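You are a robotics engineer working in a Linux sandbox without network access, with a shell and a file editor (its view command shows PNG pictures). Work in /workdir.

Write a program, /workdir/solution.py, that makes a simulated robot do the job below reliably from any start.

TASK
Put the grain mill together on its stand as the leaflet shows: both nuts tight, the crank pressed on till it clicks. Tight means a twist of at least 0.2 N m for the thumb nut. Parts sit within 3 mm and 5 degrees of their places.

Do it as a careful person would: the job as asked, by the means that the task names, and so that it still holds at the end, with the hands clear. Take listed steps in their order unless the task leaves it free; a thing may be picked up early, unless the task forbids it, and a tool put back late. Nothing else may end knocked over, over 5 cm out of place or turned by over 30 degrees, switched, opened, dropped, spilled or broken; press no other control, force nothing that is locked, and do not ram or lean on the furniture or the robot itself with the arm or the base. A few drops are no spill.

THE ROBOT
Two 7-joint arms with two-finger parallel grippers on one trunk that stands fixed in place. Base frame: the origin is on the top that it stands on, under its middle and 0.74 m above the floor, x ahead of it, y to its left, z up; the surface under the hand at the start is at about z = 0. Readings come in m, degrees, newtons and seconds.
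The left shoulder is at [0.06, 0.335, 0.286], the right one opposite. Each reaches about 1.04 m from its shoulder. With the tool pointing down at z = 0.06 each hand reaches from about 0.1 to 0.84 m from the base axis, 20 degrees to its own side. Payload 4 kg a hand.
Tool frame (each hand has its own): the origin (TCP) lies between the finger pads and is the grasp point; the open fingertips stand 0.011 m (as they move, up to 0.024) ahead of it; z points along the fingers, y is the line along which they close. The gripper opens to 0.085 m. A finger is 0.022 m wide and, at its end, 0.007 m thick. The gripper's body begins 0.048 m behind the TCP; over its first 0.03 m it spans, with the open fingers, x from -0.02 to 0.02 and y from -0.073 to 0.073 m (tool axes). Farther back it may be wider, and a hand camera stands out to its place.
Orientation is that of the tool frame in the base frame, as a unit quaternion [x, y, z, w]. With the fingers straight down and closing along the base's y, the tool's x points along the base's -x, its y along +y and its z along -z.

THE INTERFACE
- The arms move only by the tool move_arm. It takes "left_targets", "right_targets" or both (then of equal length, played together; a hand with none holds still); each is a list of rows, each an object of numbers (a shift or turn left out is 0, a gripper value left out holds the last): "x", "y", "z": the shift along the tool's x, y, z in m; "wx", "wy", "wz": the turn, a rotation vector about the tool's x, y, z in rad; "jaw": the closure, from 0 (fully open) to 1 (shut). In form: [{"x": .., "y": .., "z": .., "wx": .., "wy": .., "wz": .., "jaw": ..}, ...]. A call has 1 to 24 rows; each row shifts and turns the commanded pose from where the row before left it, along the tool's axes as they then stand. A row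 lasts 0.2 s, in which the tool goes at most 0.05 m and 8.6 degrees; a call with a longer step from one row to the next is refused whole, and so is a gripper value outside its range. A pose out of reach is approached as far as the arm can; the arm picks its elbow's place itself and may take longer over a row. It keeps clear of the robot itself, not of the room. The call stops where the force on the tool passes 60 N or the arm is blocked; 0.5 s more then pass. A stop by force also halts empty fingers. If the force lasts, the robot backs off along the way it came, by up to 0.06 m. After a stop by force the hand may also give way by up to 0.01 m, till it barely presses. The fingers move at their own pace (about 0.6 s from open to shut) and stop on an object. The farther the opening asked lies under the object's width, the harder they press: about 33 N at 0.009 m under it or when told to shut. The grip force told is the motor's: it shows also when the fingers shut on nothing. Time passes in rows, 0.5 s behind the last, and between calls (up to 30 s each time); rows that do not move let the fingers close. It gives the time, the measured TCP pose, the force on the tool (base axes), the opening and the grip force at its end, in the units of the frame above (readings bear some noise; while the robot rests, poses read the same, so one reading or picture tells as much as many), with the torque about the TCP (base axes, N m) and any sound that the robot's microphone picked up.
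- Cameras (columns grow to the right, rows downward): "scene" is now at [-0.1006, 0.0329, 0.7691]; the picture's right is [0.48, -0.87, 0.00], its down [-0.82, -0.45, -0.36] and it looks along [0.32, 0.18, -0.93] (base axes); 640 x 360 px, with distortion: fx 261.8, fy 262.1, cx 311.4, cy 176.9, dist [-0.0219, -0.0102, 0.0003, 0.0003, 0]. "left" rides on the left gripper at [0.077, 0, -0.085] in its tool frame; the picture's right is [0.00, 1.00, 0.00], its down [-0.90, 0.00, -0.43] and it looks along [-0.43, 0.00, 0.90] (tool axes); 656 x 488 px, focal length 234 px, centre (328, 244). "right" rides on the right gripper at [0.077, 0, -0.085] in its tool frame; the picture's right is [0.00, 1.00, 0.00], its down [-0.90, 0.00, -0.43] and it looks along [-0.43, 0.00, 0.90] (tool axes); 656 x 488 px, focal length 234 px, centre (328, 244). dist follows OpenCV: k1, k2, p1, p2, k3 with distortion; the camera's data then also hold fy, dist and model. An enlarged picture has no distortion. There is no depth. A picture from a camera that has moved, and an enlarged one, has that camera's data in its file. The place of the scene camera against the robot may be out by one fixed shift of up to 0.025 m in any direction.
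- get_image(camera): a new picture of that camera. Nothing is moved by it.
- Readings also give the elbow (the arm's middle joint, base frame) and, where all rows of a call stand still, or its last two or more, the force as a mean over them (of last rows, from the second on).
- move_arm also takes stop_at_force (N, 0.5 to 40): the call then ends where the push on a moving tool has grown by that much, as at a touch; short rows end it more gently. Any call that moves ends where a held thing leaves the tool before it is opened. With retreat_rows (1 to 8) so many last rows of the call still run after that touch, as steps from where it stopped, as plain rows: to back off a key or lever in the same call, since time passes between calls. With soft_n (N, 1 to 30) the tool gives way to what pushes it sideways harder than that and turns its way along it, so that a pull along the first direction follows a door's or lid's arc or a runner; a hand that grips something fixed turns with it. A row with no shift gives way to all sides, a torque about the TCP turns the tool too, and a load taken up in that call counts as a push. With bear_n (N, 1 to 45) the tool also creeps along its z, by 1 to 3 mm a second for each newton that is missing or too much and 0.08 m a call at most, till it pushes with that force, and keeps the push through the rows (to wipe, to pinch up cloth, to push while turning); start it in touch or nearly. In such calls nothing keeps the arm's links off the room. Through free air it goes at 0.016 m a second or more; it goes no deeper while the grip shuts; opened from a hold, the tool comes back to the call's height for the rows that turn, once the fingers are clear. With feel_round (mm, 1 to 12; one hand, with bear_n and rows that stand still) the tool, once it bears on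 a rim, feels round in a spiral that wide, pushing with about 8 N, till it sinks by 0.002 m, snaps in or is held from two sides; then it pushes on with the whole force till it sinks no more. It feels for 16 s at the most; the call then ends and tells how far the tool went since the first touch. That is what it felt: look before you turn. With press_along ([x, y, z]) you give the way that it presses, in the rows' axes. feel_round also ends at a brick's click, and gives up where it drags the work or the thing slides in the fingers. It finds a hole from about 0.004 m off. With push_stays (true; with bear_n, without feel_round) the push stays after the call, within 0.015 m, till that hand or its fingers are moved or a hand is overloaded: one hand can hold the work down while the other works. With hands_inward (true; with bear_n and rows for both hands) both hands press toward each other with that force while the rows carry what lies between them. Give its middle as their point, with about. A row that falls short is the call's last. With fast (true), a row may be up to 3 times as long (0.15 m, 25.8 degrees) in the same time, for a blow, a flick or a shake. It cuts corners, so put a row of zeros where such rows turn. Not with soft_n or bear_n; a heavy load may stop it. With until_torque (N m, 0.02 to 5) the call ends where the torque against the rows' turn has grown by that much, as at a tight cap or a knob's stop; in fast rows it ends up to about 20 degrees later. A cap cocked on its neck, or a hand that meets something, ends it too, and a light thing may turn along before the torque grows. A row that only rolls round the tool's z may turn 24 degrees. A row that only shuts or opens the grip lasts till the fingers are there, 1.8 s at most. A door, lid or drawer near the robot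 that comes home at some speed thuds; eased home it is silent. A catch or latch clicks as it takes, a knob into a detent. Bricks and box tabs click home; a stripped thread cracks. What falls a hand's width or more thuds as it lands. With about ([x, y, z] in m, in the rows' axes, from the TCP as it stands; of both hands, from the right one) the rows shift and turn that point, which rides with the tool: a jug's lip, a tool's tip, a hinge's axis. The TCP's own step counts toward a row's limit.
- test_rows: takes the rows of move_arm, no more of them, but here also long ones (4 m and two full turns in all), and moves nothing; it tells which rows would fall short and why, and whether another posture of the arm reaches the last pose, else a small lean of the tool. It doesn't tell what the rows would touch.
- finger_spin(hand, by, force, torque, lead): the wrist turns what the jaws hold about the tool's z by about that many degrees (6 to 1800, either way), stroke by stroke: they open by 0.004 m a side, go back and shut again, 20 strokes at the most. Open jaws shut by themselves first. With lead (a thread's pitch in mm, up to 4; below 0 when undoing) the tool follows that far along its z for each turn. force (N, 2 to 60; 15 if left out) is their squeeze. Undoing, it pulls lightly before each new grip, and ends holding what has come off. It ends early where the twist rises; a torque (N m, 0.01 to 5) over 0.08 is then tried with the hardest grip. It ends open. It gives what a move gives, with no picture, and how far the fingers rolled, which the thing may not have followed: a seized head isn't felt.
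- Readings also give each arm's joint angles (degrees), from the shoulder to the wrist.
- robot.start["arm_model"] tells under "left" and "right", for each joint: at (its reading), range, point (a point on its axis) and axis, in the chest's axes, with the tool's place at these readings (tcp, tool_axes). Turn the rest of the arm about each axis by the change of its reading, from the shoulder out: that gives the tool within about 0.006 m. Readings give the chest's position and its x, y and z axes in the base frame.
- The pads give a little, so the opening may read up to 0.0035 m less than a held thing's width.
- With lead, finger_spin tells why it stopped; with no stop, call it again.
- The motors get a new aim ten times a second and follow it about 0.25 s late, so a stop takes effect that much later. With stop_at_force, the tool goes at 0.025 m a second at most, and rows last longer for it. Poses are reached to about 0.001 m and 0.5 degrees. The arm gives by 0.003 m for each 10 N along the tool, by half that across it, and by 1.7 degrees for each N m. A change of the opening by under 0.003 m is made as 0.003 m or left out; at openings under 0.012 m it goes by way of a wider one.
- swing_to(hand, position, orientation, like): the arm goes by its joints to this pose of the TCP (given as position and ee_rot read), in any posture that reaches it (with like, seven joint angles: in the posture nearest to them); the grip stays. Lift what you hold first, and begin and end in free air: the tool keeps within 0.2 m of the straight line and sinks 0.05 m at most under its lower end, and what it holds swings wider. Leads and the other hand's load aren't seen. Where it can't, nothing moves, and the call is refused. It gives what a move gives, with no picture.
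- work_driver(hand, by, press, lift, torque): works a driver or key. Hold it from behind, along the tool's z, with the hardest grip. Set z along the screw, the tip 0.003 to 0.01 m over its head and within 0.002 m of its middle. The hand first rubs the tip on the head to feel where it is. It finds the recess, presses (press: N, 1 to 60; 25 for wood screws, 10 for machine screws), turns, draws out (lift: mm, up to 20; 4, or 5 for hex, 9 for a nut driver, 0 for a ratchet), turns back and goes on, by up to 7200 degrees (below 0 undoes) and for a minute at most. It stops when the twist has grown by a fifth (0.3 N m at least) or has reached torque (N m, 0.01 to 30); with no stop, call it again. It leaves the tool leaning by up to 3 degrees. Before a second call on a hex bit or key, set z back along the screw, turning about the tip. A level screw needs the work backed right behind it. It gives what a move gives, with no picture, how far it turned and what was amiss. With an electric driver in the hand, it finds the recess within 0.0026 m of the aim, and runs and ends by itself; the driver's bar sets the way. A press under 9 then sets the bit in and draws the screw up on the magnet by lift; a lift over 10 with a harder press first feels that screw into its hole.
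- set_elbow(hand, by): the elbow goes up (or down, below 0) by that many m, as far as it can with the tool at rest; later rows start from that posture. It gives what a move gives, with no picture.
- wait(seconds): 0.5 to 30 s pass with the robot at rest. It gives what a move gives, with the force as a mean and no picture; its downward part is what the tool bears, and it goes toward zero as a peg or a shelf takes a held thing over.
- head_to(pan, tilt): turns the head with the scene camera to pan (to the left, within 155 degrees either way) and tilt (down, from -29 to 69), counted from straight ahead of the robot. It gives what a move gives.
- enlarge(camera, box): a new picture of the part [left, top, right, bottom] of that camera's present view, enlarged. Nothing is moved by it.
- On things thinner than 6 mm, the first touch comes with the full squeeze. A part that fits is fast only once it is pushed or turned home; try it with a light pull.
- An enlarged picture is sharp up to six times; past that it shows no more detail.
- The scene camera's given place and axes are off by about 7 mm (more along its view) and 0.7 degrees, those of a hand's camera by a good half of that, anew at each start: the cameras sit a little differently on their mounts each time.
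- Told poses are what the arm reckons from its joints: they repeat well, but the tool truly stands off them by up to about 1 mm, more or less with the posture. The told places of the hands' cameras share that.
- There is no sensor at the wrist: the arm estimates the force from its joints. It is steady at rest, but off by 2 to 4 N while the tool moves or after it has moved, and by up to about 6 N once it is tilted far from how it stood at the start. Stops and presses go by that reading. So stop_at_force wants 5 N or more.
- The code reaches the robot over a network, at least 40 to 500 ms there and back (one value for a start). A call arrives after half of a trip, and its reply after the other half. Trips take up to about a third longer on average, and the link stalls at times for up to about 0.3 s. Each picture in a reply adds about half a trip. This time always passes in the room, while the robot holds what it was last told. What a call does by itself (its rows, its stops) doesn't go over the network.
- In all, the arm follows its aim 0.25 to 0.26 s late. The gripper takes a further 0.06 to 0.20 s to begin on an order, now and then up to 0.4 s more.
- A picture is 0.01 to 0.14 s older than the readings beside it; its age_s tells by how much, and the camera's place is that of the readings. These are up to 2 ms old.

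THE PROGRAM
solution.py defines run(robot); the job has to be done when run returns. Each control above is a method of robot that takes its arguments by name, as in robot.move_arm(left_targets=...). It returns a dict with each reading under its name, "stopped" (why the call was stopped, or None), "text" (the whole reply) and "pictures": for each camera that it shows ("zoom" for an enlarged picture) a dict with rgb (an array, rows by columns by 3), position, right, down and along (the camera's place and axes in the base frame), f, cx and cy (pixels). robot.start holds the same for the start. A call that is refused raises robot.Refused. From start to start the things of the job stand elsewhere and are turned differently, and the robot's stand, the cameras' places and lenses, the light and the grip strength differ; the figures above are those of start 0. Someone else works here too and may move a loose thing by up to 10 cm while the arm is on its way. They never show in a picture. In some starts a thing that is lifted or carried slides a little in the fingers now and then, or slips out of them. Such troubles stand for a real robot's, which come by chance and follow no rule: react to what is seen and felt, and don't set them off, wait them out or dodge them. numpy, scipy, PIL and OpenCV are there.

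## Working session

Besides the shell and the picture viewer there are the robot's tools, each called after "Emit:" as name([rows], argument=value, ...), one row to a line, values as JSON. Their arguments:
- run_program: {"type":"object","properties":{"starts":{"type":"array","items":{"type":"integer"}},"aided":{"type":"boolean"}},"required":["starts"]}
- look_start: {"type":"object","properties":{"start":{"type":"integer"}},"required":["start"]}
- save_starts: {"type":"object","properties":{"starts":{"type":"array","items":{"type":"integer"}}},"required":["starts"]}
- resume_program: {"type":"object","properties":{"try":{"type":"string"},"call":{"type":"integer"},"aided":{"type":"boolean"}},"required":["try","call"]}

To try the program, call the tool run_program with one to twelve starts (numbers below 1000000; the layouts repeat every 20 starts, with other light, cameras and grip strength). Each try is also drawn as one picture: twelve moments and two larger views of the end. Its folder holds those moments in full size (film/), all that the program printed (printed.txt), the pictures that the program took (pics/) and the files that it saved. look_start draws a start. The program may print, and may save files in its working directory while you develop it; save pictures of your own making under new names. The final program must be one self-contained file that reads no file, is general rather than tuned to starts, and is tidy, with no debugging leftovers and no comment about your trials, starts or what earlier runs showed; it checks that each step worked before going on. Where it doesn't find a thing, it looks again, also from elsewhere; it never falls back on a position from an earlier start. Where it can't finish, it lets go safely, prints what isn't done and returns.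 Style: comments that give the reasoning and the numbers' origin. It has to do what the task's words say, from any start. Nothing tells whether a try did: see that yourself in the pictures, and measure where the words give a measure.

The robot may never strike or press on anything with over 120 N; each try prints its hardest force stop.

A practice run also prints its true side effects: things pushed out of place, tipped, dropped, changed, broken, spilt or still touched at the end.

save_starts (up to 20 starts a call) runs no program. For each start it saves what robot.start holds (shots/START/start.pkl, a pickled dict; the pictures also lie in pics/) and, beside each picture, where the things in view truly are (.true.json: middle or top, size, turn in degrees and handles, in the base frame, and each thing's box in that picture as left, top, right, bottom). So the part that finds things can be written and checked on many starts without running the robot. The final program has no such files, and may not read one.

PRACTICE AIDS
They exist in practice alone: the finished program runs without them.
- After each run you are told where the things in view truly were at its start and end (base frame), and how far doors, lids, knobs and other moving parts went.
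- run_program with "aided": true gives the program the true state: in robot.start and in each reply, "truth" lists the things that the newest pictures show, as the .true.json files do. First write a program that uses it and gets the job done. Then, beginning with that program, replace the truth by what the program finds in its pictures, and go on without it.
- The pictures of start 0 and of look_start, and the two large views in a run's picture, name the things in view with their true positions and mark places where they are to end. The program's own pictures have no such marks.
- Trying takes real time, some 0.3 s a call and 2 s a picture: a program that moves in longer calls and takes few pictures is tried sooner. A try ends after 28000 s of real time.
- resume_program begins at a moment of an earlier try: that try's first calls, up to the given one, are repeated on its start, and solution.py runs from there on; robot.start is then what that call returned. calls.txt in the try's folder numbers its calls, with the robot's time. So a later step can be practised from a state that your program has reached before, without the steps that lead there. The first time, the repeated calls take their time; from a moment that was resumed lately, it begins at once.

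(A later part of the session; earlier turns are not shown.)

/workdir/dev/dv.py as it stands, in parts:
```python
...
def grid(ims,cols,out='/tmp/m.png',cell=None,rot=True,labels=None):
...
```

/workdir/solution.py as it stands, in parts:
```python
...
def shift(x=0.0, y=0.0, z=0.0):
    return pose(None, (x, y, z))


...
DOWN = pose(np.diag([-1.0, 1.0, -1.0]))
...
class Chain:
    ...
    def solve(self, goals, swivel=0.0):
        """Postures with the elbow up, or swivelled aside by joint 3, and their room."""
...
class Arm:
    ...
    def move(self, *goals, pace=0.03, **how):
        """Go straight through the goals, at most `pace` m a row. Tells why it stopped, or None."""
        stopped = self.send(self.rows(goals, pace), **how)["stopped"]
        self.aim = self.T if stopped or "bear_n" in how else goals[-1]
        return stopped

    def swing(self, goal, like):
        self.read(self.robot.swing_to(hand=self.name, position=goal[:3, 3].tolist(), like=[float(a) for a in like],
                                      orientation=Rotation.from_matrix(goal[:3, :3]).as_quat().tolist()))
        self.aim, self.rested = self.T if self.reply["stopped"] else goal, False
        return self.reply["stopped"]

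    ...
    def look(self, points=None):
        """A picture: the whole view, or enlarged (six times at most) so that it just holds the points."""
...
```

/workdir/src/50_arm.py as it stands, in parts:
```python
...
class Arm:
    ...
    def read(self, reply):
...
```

```bash
cd /workdir; cat dev/mont.py; ls runs/003_start0/pics/*.png | wc -l; cat runs/007_start0/calls.txt | head -20; ls runs/005_start0/pics runs/006_start0/pics | grep png
```

```text
import sys
from PIL import Image, ImageDraw
def mont(files, out, cols=3, scale=1.0, rot=0):
    ims=[Image.open(f).convert('RGB').rotate(rot) for f in files]
    ims=[i.resize((int(i.width*scale),int(i.height*scale)),Image.LANCZOS) for i in ims]
    w=max(i.width for i in ims); h=max(i.height for i in ims)
    rows=(len(ims)+cols-1)//cols
    W=Image.new('RGB',(w*cols,h*rows))
    for k,i in enumerate(ims):
        ImageDraw.Draw(i).text((3,3),files[k].split('/')[-1],fill=(255,255,0))
        W.paste(i,((k%cols)*w,(k//cols)*h))
    W.save(out)
if __name__=='__main__':
    mont(sys.argv[5:],sys.argv[1],int(sys.argv[2]),float(sys.argv[3]),int(sys.argv[4]))
43
1 16.3 s swing_to
2 21.4 s swing_to
3 22.5 s move_arm
4 24.8 s move_arm
5 25.9 s wait
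6 26.0 s enlarge
7 28.2 s move_arm
8 29.4 s move_arm
9 30.5 s wait
10 30.5 s enlarge
11 31.7 s move_arm
12 34.1 s move_arm
13 39.0 s swing_to
14 40.0 s wait
15 40.1 s enlarge
16 47.1 s swing_to
17 48.2 s wait
18 48.3 s enlarge
19 49.5 s move_arm
20 50.6 s wait
000_left.png
000_right.png
000_scene.png
000_left.png
000_right.png
000_scene.png
008_zoom.png
```

```bash
cd /workdir; cat > dev/e6.py <<'E'
import pickle
def run(robot):
    A = {n: Arm(robot, n) for n in ('left', 'right')}
    log = []
    def sw(a, T):
        best = max((a.chain.solve(T[None], s) + (s,) for s in (0, -30, 30, -60, 60)), key=lambda r: min(r[1][0], 15) - abs(r[2]) / 30)
        st = a.swing(T, best[0][0])
        if st: print('swing', a.name, T[:3, 3], best[0][0].round(), best[1].round(), '->', a.q.round(), st)
    for a in A.values():
        a.move(shift(0, 0, 0.37 - a.T[2, 3]) @ a.T)
    sw(A['right'], shift(0.29, -0.6, 0.36) @ DOWN)
    for h, S in (('left', [(0.29, 0.2), (0.5, 0.15), (0.5, 0.45), (0.29, 0.4), (0.29, 0.6)]), ('right', [(0.29, -0.6), (0.29, -0.4), (0.5, -0.45), (0.5, -0.15), (0.29, -0.2), (0.29, 0.0)])):
        a = A[h]
        for x, y in S:
            sw(a, shift(x, y, 0.36) @ DOWN)
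            v = a.look()
            z = robot.enlarge(camera=h, box=[164, 52, 492, 296])['pictures']['zoom']
            log.append(dict(hand=h, full=v.picture, zoom=z, T=a.T, w=a.opening))
    pickle.dump(log, open('log.pkl', 'wb'))
E
cat src/[1-5]*.py dev/e6.py > solution.py
```

```text
(no output)
```

Emit:
run_program(starts=[0,1,2,3,4,5,6,7,8,9])

```text
start 0: the program ran to its end; ended at 83 s after 47 calls; force stops 0; side effects: none; picture: runs/008_start0/film.png
truly, at the start (base frame, m): flour bin middle [0.141, 0.197, 0.023], turned -94.0 degrees; bush middle [0.184, -0.13, 0.009], turned -147.0 degrees; spindle middle [0.428, -0.196, 0.081], turned -81.0 degrees; spacer middle [0.243, 0.024, 0.005], turned 146.0 degrees; cone burr middle [0.466, 0.107, 0.013], turned 19.0 degrees; burr housing middle [0.306, 0.397, 0.019], turned 127.0 degrees; ring burr middle [0.168, -0.016, 0.012], turned 163.0 degrees; hopper middle [0.433, 0.307, 0.023], turned -106.0 degrees; bridge middle [0.296, 0.163, 0.005], turned -6.0 degrees; bush middle [0.107, -0.155, 0.009], turned -170.0 degrees; setting ring middle [0.315, -0.223, 0.005], turned 7.0 degrees; thumb nut middle [0.477, 0.028, 0.007], turned -168.0 degrees; thumb nut middle [0.244, -0.126, 0.007], turned 91.0 degrees; crank middle [0.429, -0.084, 0.012], turned -120.0 degrees; spindle holder middle [0.428, -0.196, 0.015], turned -81.0 degrees; grain mill leaflet middle [0.613, 0.031, 0.133], turned -89.0 degrees
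truly, at the end (base frame, m): flour bin middle [0.141, 0.197, 0.023], turned -94.0 degrees; bush middle [0.184, -0.13, 0.009], turned -147.0 degrees; spindle middle [0.428, -0.196, 0.081], turned -81.0 degrees; spacer middle [0.243, 0.024, 0.005], turned 146.0 degrees; cone burr middle [0.466, 0.107, 0.013], turned 19.0 degrees; burr housing middle [0.306, 0.397, 0.019], turned 127.0 degrees; ring burr middle [0.168, -0.016, 0.012], turned 163.0 degrees; hopper middle [0.433, 0.307, 0.023], turned -106.0 degrees; bridge middle [0.296, 0.163, 0.005], turned -6.0 degrees; bush middle [0.107, -0.155, 0.009], turned -170.0 degrees; setting ring middle [0.315, -0.223, 0.005], turned 7.0 degrees; thumb nut middle [0.477, 0.028, 0.007], turned -168.0 degrees; thumb nut middle [0.244, -0.126, 0.007], turned 91.0 degrees; crank middle [0.429, -0.084, 0.012], turned -120.0 degrees; long bolt middle [0.31, 0.495, 0.083], turned -90.0 degrees; long bolt middle [0.265, 0.495, 0.083], turned -90.0 degrees

start 1: the program ran to its end; ended at 87 s after 47 calls; force stops 0; side effects: none; picture: runs/008_start1/film.png
truly, at the start (base frame, m): flour bin middle [0.222, 0.188, 0.023], turned 174.0 degrees; bush middle [0.312, -0.138, 0.009], turned -89.0 degrees; spindle middle [0.438, -0.241, 0.081], turned -104.0 degrees; spacer middle [0.21, -0.022, 0.005], turned -13.0 degrees; cone burr middle [0.187, 0.091, 0.013], turned 179.0 degrees; burr housing middle [0.189, 0.319, 0.019], turned 107.0 degrees; ring burr middle [0.221, -0.199, 0.012], turned -78.0 degrees; hopper middle [0.399, 0.2, 0.023], turned 76.0 degrees; bridge middle [0.392, 0.35, 0.005], turned -125.0 degrees; bush middle [0.392, -0.154, 0.009], turned 18.0 degrees; setting ring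 middle [0.116, 0.066, 0.005], turned 96.0 degrees; thumb nut middle [0.385, -0.077, 0.007], turned 128.0 degrees; thumb nut middle [0.444, -0.086, 0.007], turned 160.0 degrees; crank middle [0.227, -0.099, 0.012], turned 135.0 degrees; spindle holder middle [0.438, -0.241, 0.015], turned -104.0 degrees; grain mill leaflet middle [0.631, 0.043, 0.133], turned -89.0 degrees
truly, at the end (base frame, m): flour bin middle [0.222, 0.188, 0.023], turned 174.0 degrees; bush middle [0.312, -0.138, 0.009], turned -89.0 degrees; spindle middle [0.438, -0.241, 0.081], turned -104.0 degrees; spacer middle [0.21, -0.022, 0.005], turned -13.0 degrees; cone burr middle [0.187, 0.091, 0.013], turned 179.0 degrees; burr housing middle [0.189, 0.319, 0.019], turned 107.0 degrees; ring burr middle [0.221, -0.199, 0.012], turned -78.0 degrees; hopper middle [0.399, 0.2, 0.023], turned 76.0 degrees; bridge middle [0.392, 0.35, 0.005], turned -125.0 degrees; bush middle [0.392, -0.154, 0.009], turned 18.0 degrees; setting ring middle [0.116, 0.066, 0.005], turned 96.0 degrees; thumb nut middle [0.385, -0.077, 0.007], turned 128.0 degrees; thumb nut middle [0.444, -0.086, 0.007], turned 160.0 degrees; crank middle [0.227, -0.099, 0.012], turned 135.0 degrees; long bolt middle [0.31, 0.495, 0.083], turned -90.0 degrees; long bolt middle [0.265, 0.495, 0.083], turned -90.0 degrees

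start 2: the program ran to its end; ended at 95 s after 47 calls; force stops 0; side effects: none; picture: runs/008_start2/film.png
truly, at the start (base frame, m): flour bin middle [0.176, 0.142, 0.023], turned 177.0 degrees; bush middle [0.159, 0.046, 0.009], turned -176.0 degrees; spindle middle [0.343, -0.112, 0.081], turned -81.0 degrees; spacer middle [0.277, -0.051, 0.005], turned -144.0 degrees; cone burr middle [0.34, 0.02, 0.013], turned -100.0 degrees; burr housing middle [0.22, 0.298, 0.019], turned 25.0 degrees; ring burr middle [0.221, -0.17, 0.012], turned 15.0 degrees; hopper middle [0.255, 0.482, 0.023], turned 81.0 degrees; bridge middle [0.508, 0.442, 0.005], turned -120.0 degrees; bush middle [0.484, -0.177, 0.009], turned 121.0 degrees; setting ring middle [0.342, -0.041, 0.005], turned 170.0 degrees; thumb nut middle [0.402, 0.28, 0.007], turned -36.0 degrees; thumb nut middle [0.223, 0.043, 0.007], turned -44.0 degrees; crank middle [0.427, -0.001, 0.012], turned -62.0 degrees; grain mill leaflet middle [0.611, 0.108, 0.133], turned -94.0 degrees; spindle holder middle [0.343, -0.112, 0.015], turned -81.0 degrees
truly, at the end (base frame, m): flour bin middle [0.176, 0.142, 0.023], turned 177.0 degrees; bush middle [0.159, 0.046, 0.009], turned -176.0 degrees; spindle middle [0.343, -0.112, 0.081], turned -81.0 degrees; spacer middle [0.277, -0.051, 0.005], turned -144.0 degrees; cone burr middle [0.34, 0.02, 0.013], turned -100.0 degrees; burr housing middle [0.22, 0.298, 0.019], turned 25.0 degrees; ring burr middle [0.221, -0.17, 0.012], turned 15.0 degrees; hopper middle [0.255, 0.482, 0.023], turned 81.0 degrees; bridge middle [0.508, 0.442, 0.005], turned -120.0 degrees; bush middle [0.484, -0.177, 0.009], turned 121.0 degrees; setting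 ring middle [0.342, -0.041, 0.005], turned 170.0 degrees; thumb nut middle [0.402, 0.28, 0.007], turned -36.0 degrees; thumb nut middle [0.223, 0.043, 0.007], turned -44.0 degrees; crank middle [0.427, -0.001, 0.012], turned -62.0 degrees; long bolt middle [0.31, 0.595, 0.083], turned -90.0 degrees; long bolt middle [0.265, 0.595, 0.083], turned -90.0 degrees

start 3: the program ran to its end; ended at 86 s after 47 calls; force stops 0; side effects: none; picture: runs/008_start3/film.png
truly, at the start (base frame, m): flour bin middle [0.165, 0.212, 0.023], turned -99.0 degrees; bush middle [0.332, 0.16, 0.009], turned -37.0 degrees; spindle middle [0.426, -0.158, 0.081], turned -94.0 degrees; spacer middle [0.22, 0.035, 0.005], turned 121.0 degrees; cone burr middle [0.138, -0.053, 0.013], turned 36.0 degrees; burr housing middle [0.196, 0.307, 0.019], turned 111.0 degrees; ring burr middle [0.397, -0.283, 0.012], turned 179.0 degrees; hopper middle [0.351, 0.366, 0.023], turned 74.0 degrees; bridge middle [0.48, 0.215, 0.005], turned -90.0 degrees; bush middle [0.328, -0.304, 0.009], turned -177.0 degrees; setting ring middle [0.134, 0.045, 0.005], turned 27.0 degrees; thumb nut middle [0.356, 0.208, 0.007], turned 8.0 degrees; thumb nut middle [0.288, 0.222, 0.007], turned 49.0 degrees; crank middle [0.235, -0.139, 0.012], turned 12.0 degrees; spindle holder middle [0.426, -0.158, 0.015], turned -94.0 degrees; grain mill leaflet middle [0.614, 0.093, 0.133], turned -89.0 degrees
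truly, at the end (base frame, m): flour bin middle [0.165, 0.212, 0.023], turned -99.0 degrees; bush middle [0.332, 0.16, 0.009], turned -37.0 degrees; spindle middle [0.426, -0.158, 0.081], turned -94.0 degrees; spacer middle [0.22, 0.035, 0.005], turned 121.0 degrees; cone burr middle [0.138, -0.053, 0.013], turned 36.0 degrees; burr housing middle [0.196, 0.307, 0.019], turned 111.0 degrees; ring burr middle [0.397, -0.283, 0.012], turned 179.0 degrees; hopper middle [0.351, 0.366, 0.023], turned 74.0 degrees; bridge middle [0.48, 0.215, 0.005], turned -90.0 degrees; bush middle [0.328, -0.304, 0.009], turned -177.0 degrees; setting ring middle [0.134, 0.045, 0.005], turned 27.0 degrees; thumb nut middle [0.356, 0.208, 0.007], turned 8.0 degrees; thumb nut middle [0.288, 0.222, 0.007], turned 49.0 degrees; crank middle [0.235, -0.139, 0.012], turned 12.0 degrees; long bolt middle [0.31, 0.495, 0.083], turned -90.0 degrees; long bolt middle [0.265, 0.495, 0.083], turned -90.0 degrees

start 4: the program ran to its end; ended at 84 s after 47 calls; force stops 0; side effects: none; picture: runs/008_start4/film.png
truly, at the start (base frame, m): flour bin middle [0.236, 0.209, 0.023], turned 7.0 degrees; bush middle [0.271, -0.301, 0.009], turned 134.0 degrees; spindle middle [0.408, -0.201, 0.081], turned -105.0 degrees; spacer middle [0.49, -0.203, 0.005], turned -7.0 degrees; cone burr middle [0.361, -0.096, 0.013], turned 124.0 degrees; burr housing middle [0.222, 0.05, 0.019], turned -94.0 degrees; ring burr middle [0.246, -0.119, 0.012], turned -65.0 degrees; hopper middle [0.356, 0.26, 0.023], turned -1.0 degrees; bridge middle [0.455, 0.21, 0.005], turned 89.0 degrees; bush middle [0.129, -0.227, 0.009], turned -59.0 degrees; setting ring middle [0.171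, -0.077, 0.005], turned -152.0 degrees; thumb nut middle [0.074, 0.221, 0.007], turned -98.0 degrees; thumb nut middle [0.355, 0.16, 0.007], turned 163.0 degrees; crank middle [0.476, -0.002, 0.012], turned 99.0 degrees; grain mill leaflet middle [0.634, 0.05, 0.133], turned -90.0 degrees; spindle holder middle [0.408, -0.201, 0.015], turned -105.0 degrees
truly, at the end (base frame, m): flour bin middle [0.236, 0.209, 0.023], turned 7.0 degrees; bush middle [0.271, -0.301, 0.009], turned 134.0 degrees; spindle middle [0.408, -0.201, 0.081], turned -105.0 degrees; spacer middle [0.49, -0.203, 0.005], turned -7.0 degrees; cone burr middle [0.361, -0.096, 0.013], turned 124.0 degrees; burr housing middle [0.222, 0.05, 0.019], turned -94.0 degrees; ring burr middle [0.246, -0.119, 0.012], turned -65.0 degrees; hopper middle [0.356, 0.26, 0.023], turned -1.0 degrees; bridge middle [0.455, 0.21, 0.005], turned 89.0 degrees; bush middle [0.129, -0.227, 0.009], turned -59.0 degrees; setting ring middle [0.171, -0.077, 0.005], turned -152.0 degrees; thumb nut middle [0.074, 0.221, 0.007], turned -98.0 degrees; thumb nut middle [0.355, 0.16, 0.007], turned 163.0 degrees; crank middle [0.476, -0.002, 0.012], turned 99.0 degrees; long bolt middle [0.31, 0.495, 0.083], turned -90.0 degrees; long bolt middle [0.265, 0.495, 0.083], turned -90.0 degrees

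start 5: the program ran to its end; ended at 85 s after 47 calls; force stops 0; side effects: none; picture: runs/008_start5/film.png
truly, at the start (base frame, m): flour bin middle [0.09, 0.193, 0.023], turned 78.0 degrees; bush middle [0.458, 0.117, 0.009], turned -76.0 degrees; spindle middle [0.338, -0.248, 0.081], turned -58.0 degrees; spacer middle [0.205, 0.119, 0.005], turned -137.0 degrees; cone burr middle [0.271, -0.122, 0.013], turned -167.0 degrees; burr housing middle [0.31, 0.352, 0.019], turned 91.0 degrees; ring burr middle [0.2, 0.027, 0.012], turned -41.0 degrees; hopper middle [0.323, 0.203, 0.023], turned 11.0 degrees; bridge middle [0.4, 0.366, 0.005], turned -121.0 degrees; bush middle [0.246, -0.29, 0.009], turned -112.0 degrees; setting ring middle [0.143, -0.088, 0.005], turned 77.0 degrees; thumb nut middle [0.233, 0.307, 0.007], turned -56.0 degrees; thumb nut middle [0.452, -0.34, 0.007], turned 159.0 degrees; crank middle [0.443, -0.069, 0.012], turned 90.0 degrees; spindle holder middle [0.338, -0.248, 0.015], turned -58.0 degrees; grain mill leaflet middle [0.599, 0.129, 0.133], turned -89.0 degrees
truly, at the end (base frame, m): flour bin middle [0.09, 0.193, 0.023], turned 78.0 degrees; bush middle [0.458, 0.117, 0.009], turned -76.0 degrees; spindle middle [0.338, -0.248, 0.081], turned -58.0 degrees; spacer middle [0.205, 0.119, 0.005], turned -137.0 degrees; cone burr middle [0.271, -0.122, 0.013], turned -167.0 degrees; burr housing middle [0.31, 0.352, 0.019], turned 91.0 degrees; ring burr middle [0.2, 0.027, 0.012], turned -41.0 degrees; hopper middle [0.323, 0.203, 0.023], turned 11.0 degrees; bridge middle [0.4, 0.366, 0.005], turned -121.0 degrees; bush middle [0.246, -0.29, 0.009], turned -112.0 degrees; setting ring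 middle [0.143, -0.088, 0.005], turned 77.0 degrees; thumb nut middle [0.233, 0.307, 0.007], turned -56.0 degrees; thumb nut middle [0.452, -0.34, 0.007], turned 159.0 degrees; crank middle [0.443, -0.069, 0.012], turned 90.0 degrees; long bolt middle [0.31, 0.495, 0.083], turned -90.0 degrees; long bolt middle [0.265, 0.495, 0.083], turned -90.0 degrees

start 6: the program ran to its end; ended at 78 s after 47 calls; force stops 0; side effects: none; picture: runs/008_start6/film.png
truly, at the start (base frame, m): flour bin middle [0.144, 0.007, 0.023], turned 46.0 degrees; bush middle [0.38, -0.163, 0.009], turned 17.0 degrees; spindle middle [0.408, -0.236, 0.081], turned -86.0 degrees; spacer middle [0.579, -0.22, 0.005], turned 125.0 degrees; cone burr middle [0.458, -0.004, 0.013], turned 151.0 degrees; burr housing middle [0.121, 0.182, 0.019], turned 176.0 degrees; ring burr middle [0.458, -0.1, 0.012], turned -52.0 degrees; hopper middle [0.254, 0.336, 0.023], turned 63.0 degrees; bridge middle [0.431, 0.273, 0.005], turned -61.0 degrees; bush middle [0.183, -0.287, 0.009], turned 57.0 degrees; setting ring middle [0.288, -0.086, 0.005], turned 70.0 degrees; thumb nut middle [0.328, 0.203, 0.007], turned 43.0 degrees; thumb nut middle [0.484, -0.245, 0.007], turned -36.0 degrees; crank middle [0.388, -0.307, 0.012], turned 178.0 degrees; grain mill leaflet middle [0.634, 0.05, 0.133], turned -90.0 degrees; sweeper middle [0.445, -0.412, 0.008], turned -90.0 degrees
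truly, at the end (base frame, m): flour bin middle [0.144, 0.007, 0.023], turned 46.0 degrees; bush middle [0.38, -0.163, 0.009], turned 17.0 degrees; spindle middle [0.408, -0.236, 0.081], turned -86.0 degrees; spacer middle [0.579, -0.22, 0.005], turned 125.0 degrees; cone burr middle [0.458, -0.004, 0.013], turned 151.0 degrees; burr housing middle [0.121, 0.182, 0.019], turned 176.0 degrees; ring burr middle [0.458, -0.1, 0.012], turned -52.0 degrees; hopper middle [0.254, 0.336, 0.023], turned 63.0 degrees; bridge middle [0.431, 0.273, 0.005], turned -61.0 degrees; bush middle [0.183, -0.287, 0.009], turned 57.0 degrees; setting ring middle [0.288, -0.086, 0.005], turned 70.0 degrees; thumb nut middle [0.328, 0.203, 0.007], turned 43.0 degrees; thumb nut middle [0.484, -0.245, 0.007], turned -36.0 degrees; crank middle [0.388, -0.307, 0.012], turned 178.0 degrees; long bolt middle [0.31, 0.495, 0.083], turned -90.0 degrees; long bolt middle [0.265, 0.495, 0.083], turned -90.0 degrees

start 7: the program ran to its end; ended at 104 s after 47 calls; force stops 0; side effects: none; picture: runs/008_start7/film.png
truly, at the start (base frame, m): flour bin middle [0.213, 0.205, 0.023], turned 28.0 degrees; bush middle [0.18, 0.115, 0.009], turned -132.0 degrees; spindle middle [0.385, -0.001, 0.081], turned -96.0 degrees; spacer middle [0.225, 0.057, 0.005], turned -97.0 degrees; cone burr middle [0.308, 0.026, 0.013], turned 65.0 degrees; burr housing middle [0.389, 0.35, 0.019], turned -112.0 degrees; ring burr middle [0.445, -0.165, 0.012], turned -167.0 degrees; hopper middle [0.195, 0.355, 0.023], turned -125.0 degrees; bridge middle [0.453, 0.259, 0.005], turned 18.0 degrees; bush middle [0.466, -0.083, 0.009], turned -77.0 degrees; setting ring middle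 [0.365, -0.08, 0.005], turned -53.0 degrees; thumb nut middle [0.133, 0.45, 0.007], turned -18.0 degrees; thumb nut middle [0.116, 0.043, 0.007], turned 62.0 degrees; crank middle [0.241, -0.191, 0.012], turned -3.0 degrees; spindle holder middle [0.385, -0.001, 0.015], turned -96.0 degrees; sieve frame middle [0.33, -0.285, 0.02], turned -90.0 degrees
truly, at the end (base frame, m): flour bin middle [0.213, 0.205, 0.023], turned 28.0 degrees; bush middle [0.18, 0.115, 0.009], turned -132.0 degrees; spindle middle [0.385, -0.001, 0.081], turned -96.0 degrees; spacer middle [0.225, 0.057, 0.005], turned -97.0 degrees; cone burr middle [0.308, 0.026, 0.013], turned 65.0 degrees; burr housing middle [0.389, 0.35, 0.019], turned -112.0 degrees; ring burr middle [0.445, -0.165, 0.012], turned -167.0 degrees; hopper middle [0.195, 0.355, 0.023], turned -125.0 degrees; bridge middle [0.453, 0.259, 0.005], turned 18.0 degrees; bush middle [0.466, -0.083, 0.009], turned -77.0 degrees; setting ring middle [0.365, -0.08, 0.005], turned -53.0 degrees; thumb nut middle [0.133, 0.45, 0.007], turned -18.0 degrees; thumb nut middle [0.116, 0.043, 0.007], turned 62.0 degrees; crank middle [0.241, -0.191, 0.012], turned -3.0 degrees; long bolt middle [0.31, 0.595, 0.083], turned -90.0 degrees; long bolt middle [0.265, 0.595, 0.083], turned -90.0 degrees

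start 8: the program ran to its end; ended at 91 s after 47 calls; force stops 0; side effects: none; picture: runs/008_start8/film.png
truly, at the start (base frame, m): flour bin middle [0.407, 0.318, 0.023], turned -150.0 degrees; bush middle [0.198, -0.168, 0.009], turned -149.0 degrees; spindle middle [0.422, -0.285, 0.081], turned -96.0 degrees; spacer middle [0.455, -0.068, 0.005], turned -118.0 degrees; cone burr middle [0.265, -0.148, 0.013], turned 129.0 degrees; burr housing middle [0.152, 0.236, 0.019], turned -107.0 degrees; ring burr middle [0.32, -0.272, 0.012], turned 32.0 degrees; hopper middle [0.391, 0.17, 0.023], turned 17.0 degrees; bridge middle [0.286, 0.214, 0.005], turned 87.0 degrees; bush middle [0.133, 0.078, 0.009], turned 95.0 degrees; setting ring middle [0.527, -0.268, 0.005], turned -111.0 degrees; thumb nut middle [0.474, 0.031, 0.007], turned 9.0 degrees; thumb nut middle [0.285, -0.355, 0.007], turned -173.0 degrees; crank middle [0.407, -0.146, 0.012], turned -41.0 degrees; grain mill leaflet middle [0.615, -0.001, 0.133], turned -93.0 degrees; spindle holder middle [0.422, -0.285, 0.015], turned -96.0 degrees
truly, at the end (base frame, m): flour bin middle [0.407, 0.318, 0.023], turned -150.0 degrees; bush middle [0.198, -0.168, 0.009], turned -149.0 degrees; spindle middle [0.422, -0.285, 0.081], turned -96.0 degrees; cone burr middle [0.265, -0.148, 0.013], turned 129.0 degrees; burr housing middle [0.152, 0.236, 0.019], turned -107.0 degrees; ring burr middle [0.32, -0.272, 0.012], turned 32.0 degrees; hopper middle [0.391, 0.17, 0.023], turned 17.0 degrees; bridge middle [0.286, 0.214, 0.005], turned 87.0 degrees; bush middle [0.133, 0.078, 0.009], turned 95.0 degrees; setting ring middle [0.527, -0.268, 0.005], turned -111.0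 degrees; thumb nut middle [0.474, 0.031, 0.007], turned 9.0 degrees; thumb nut middle [0.285, -0.355, 0.007], turned -173.0 degrees; crank middle [0.407, -0.146, 0.012], turned -41.0 degrees; long bolt middle [0.31, 0.445, 0.083], turned -90.0 degrees; long bolt middle [0.265, 0.445, 0.083], turned -90.0 degrees; docker handle middle [0.422, 0.445, 0.078], turned -90.0 degrees

start 9: the program ran to its end; ended at 104 s after 47 calls; force stops 0; side effects: none; picture: runs/008_start9/film.png
truly, at the start (base frame, m): flour bin middle [0.165, 0.173, 0.023], turned -121.0 degrees; bush middle [0.471, -0.068, 0.009], turned -126.0 degrees; spindle middle [0.28, -0.206, 0.081], turned -98.0 degrees; spacer middle [0.353, -0.281, 0.005], turned -154.0 degrees; cone burr middle [0.259, -0.039, 0.013], turned 67.0 degrees; burr housing middle [0.263, 0.3, 0.019], turned -139.0 degrees; ring burr middle [0.172, -0.028, 0.012], turned 23.0 degrees; hopper middle [0.43, 0.249, 0.023], turned -65.0 degrees; bridge middle [0.163, 0.31, 0.005], turned -76.0 degrees; bush middle [0.19, -0.118, 0.009], turned -172.0 degrees; setting ring middle [0.357, -0.141, 0.005], turned 4.0 degrees; thumb nut middle [0.377, -0.087, 0.007], turned -91.0 degrees; thumb nut middle [0.266, 0.159, 0.007], turned -156.0 degrees; crank middle [0.377, -0.215, 0.012], turned 20.0 degrees; spindle holder middle [0.28, -0.206, 0.015], turned -98.0 degrees; grain mill leaflet middle [0.609, 0.052, 0.133], turned -89.0 degrees
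truly, at the end (base frame, m): flour bin middle [0.165, 0.173, 0.023], turned -121.0 degrees; bush middle [0.471, -0.068, 0.009], turned -126.0 degrees; spindle middle [0.28, -0.206, 0.081], turned -98.0 degrees; spacer middle [0.353, -0.281, 0.005], turned -154.0 degrees; cone burr middle [0.259, -0.039, 0.013], turned 67.0 degrees; burr housing middle [0.263, 0.3, 0.019], turned -139.0 degrees; ring burr middle [0.172, -0.028, 0.012], turned 23.0 degrees; hopper middle [0.43, 0.249, 0.023], turned -65.0 degrees; bridge middle [0.163, 0.31, 0.005], turned -76.0 degrees; bush middle [0.19, -0.118, 0.009], turned -172.0 degrees; setting ring middle [0.357, -0.141, 0.005], turned 4.0 degrees; thumb nut middle [0.377, -0.087, 0.007], turned -91.0 degrees; thumb nut middle [0.266, 0.159, 0.007], turned -156.0 degrees; crank middle [0.377, -0.215, 0.012], turned 20.0 degrees; long bolt middle [0.31, 0.495, 0.083], turned -90.0 degrees; long bolt middle [0.265, 0.495, 0.083], turned -90.0 degrees
```

```bash
cd /workdir; cat > dev/show_survey.py <<'E'
exec(open('/workdir/dev/dv.py').read())
s=sys.argv[1]; log=pickle.load(open(glob.glob(f'runs/00[89]_start{s}/log.pkl')[0],'rb'))
idx=[int(a) for a in sys.argv[3:]]
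grid([log[i][sys.argv[2]]['rgb'] for i in idx],2,labels=idx)
E
python3 dev/show_survey.py 7 zoom 0 10 9 1
```

```text
(no output)
```

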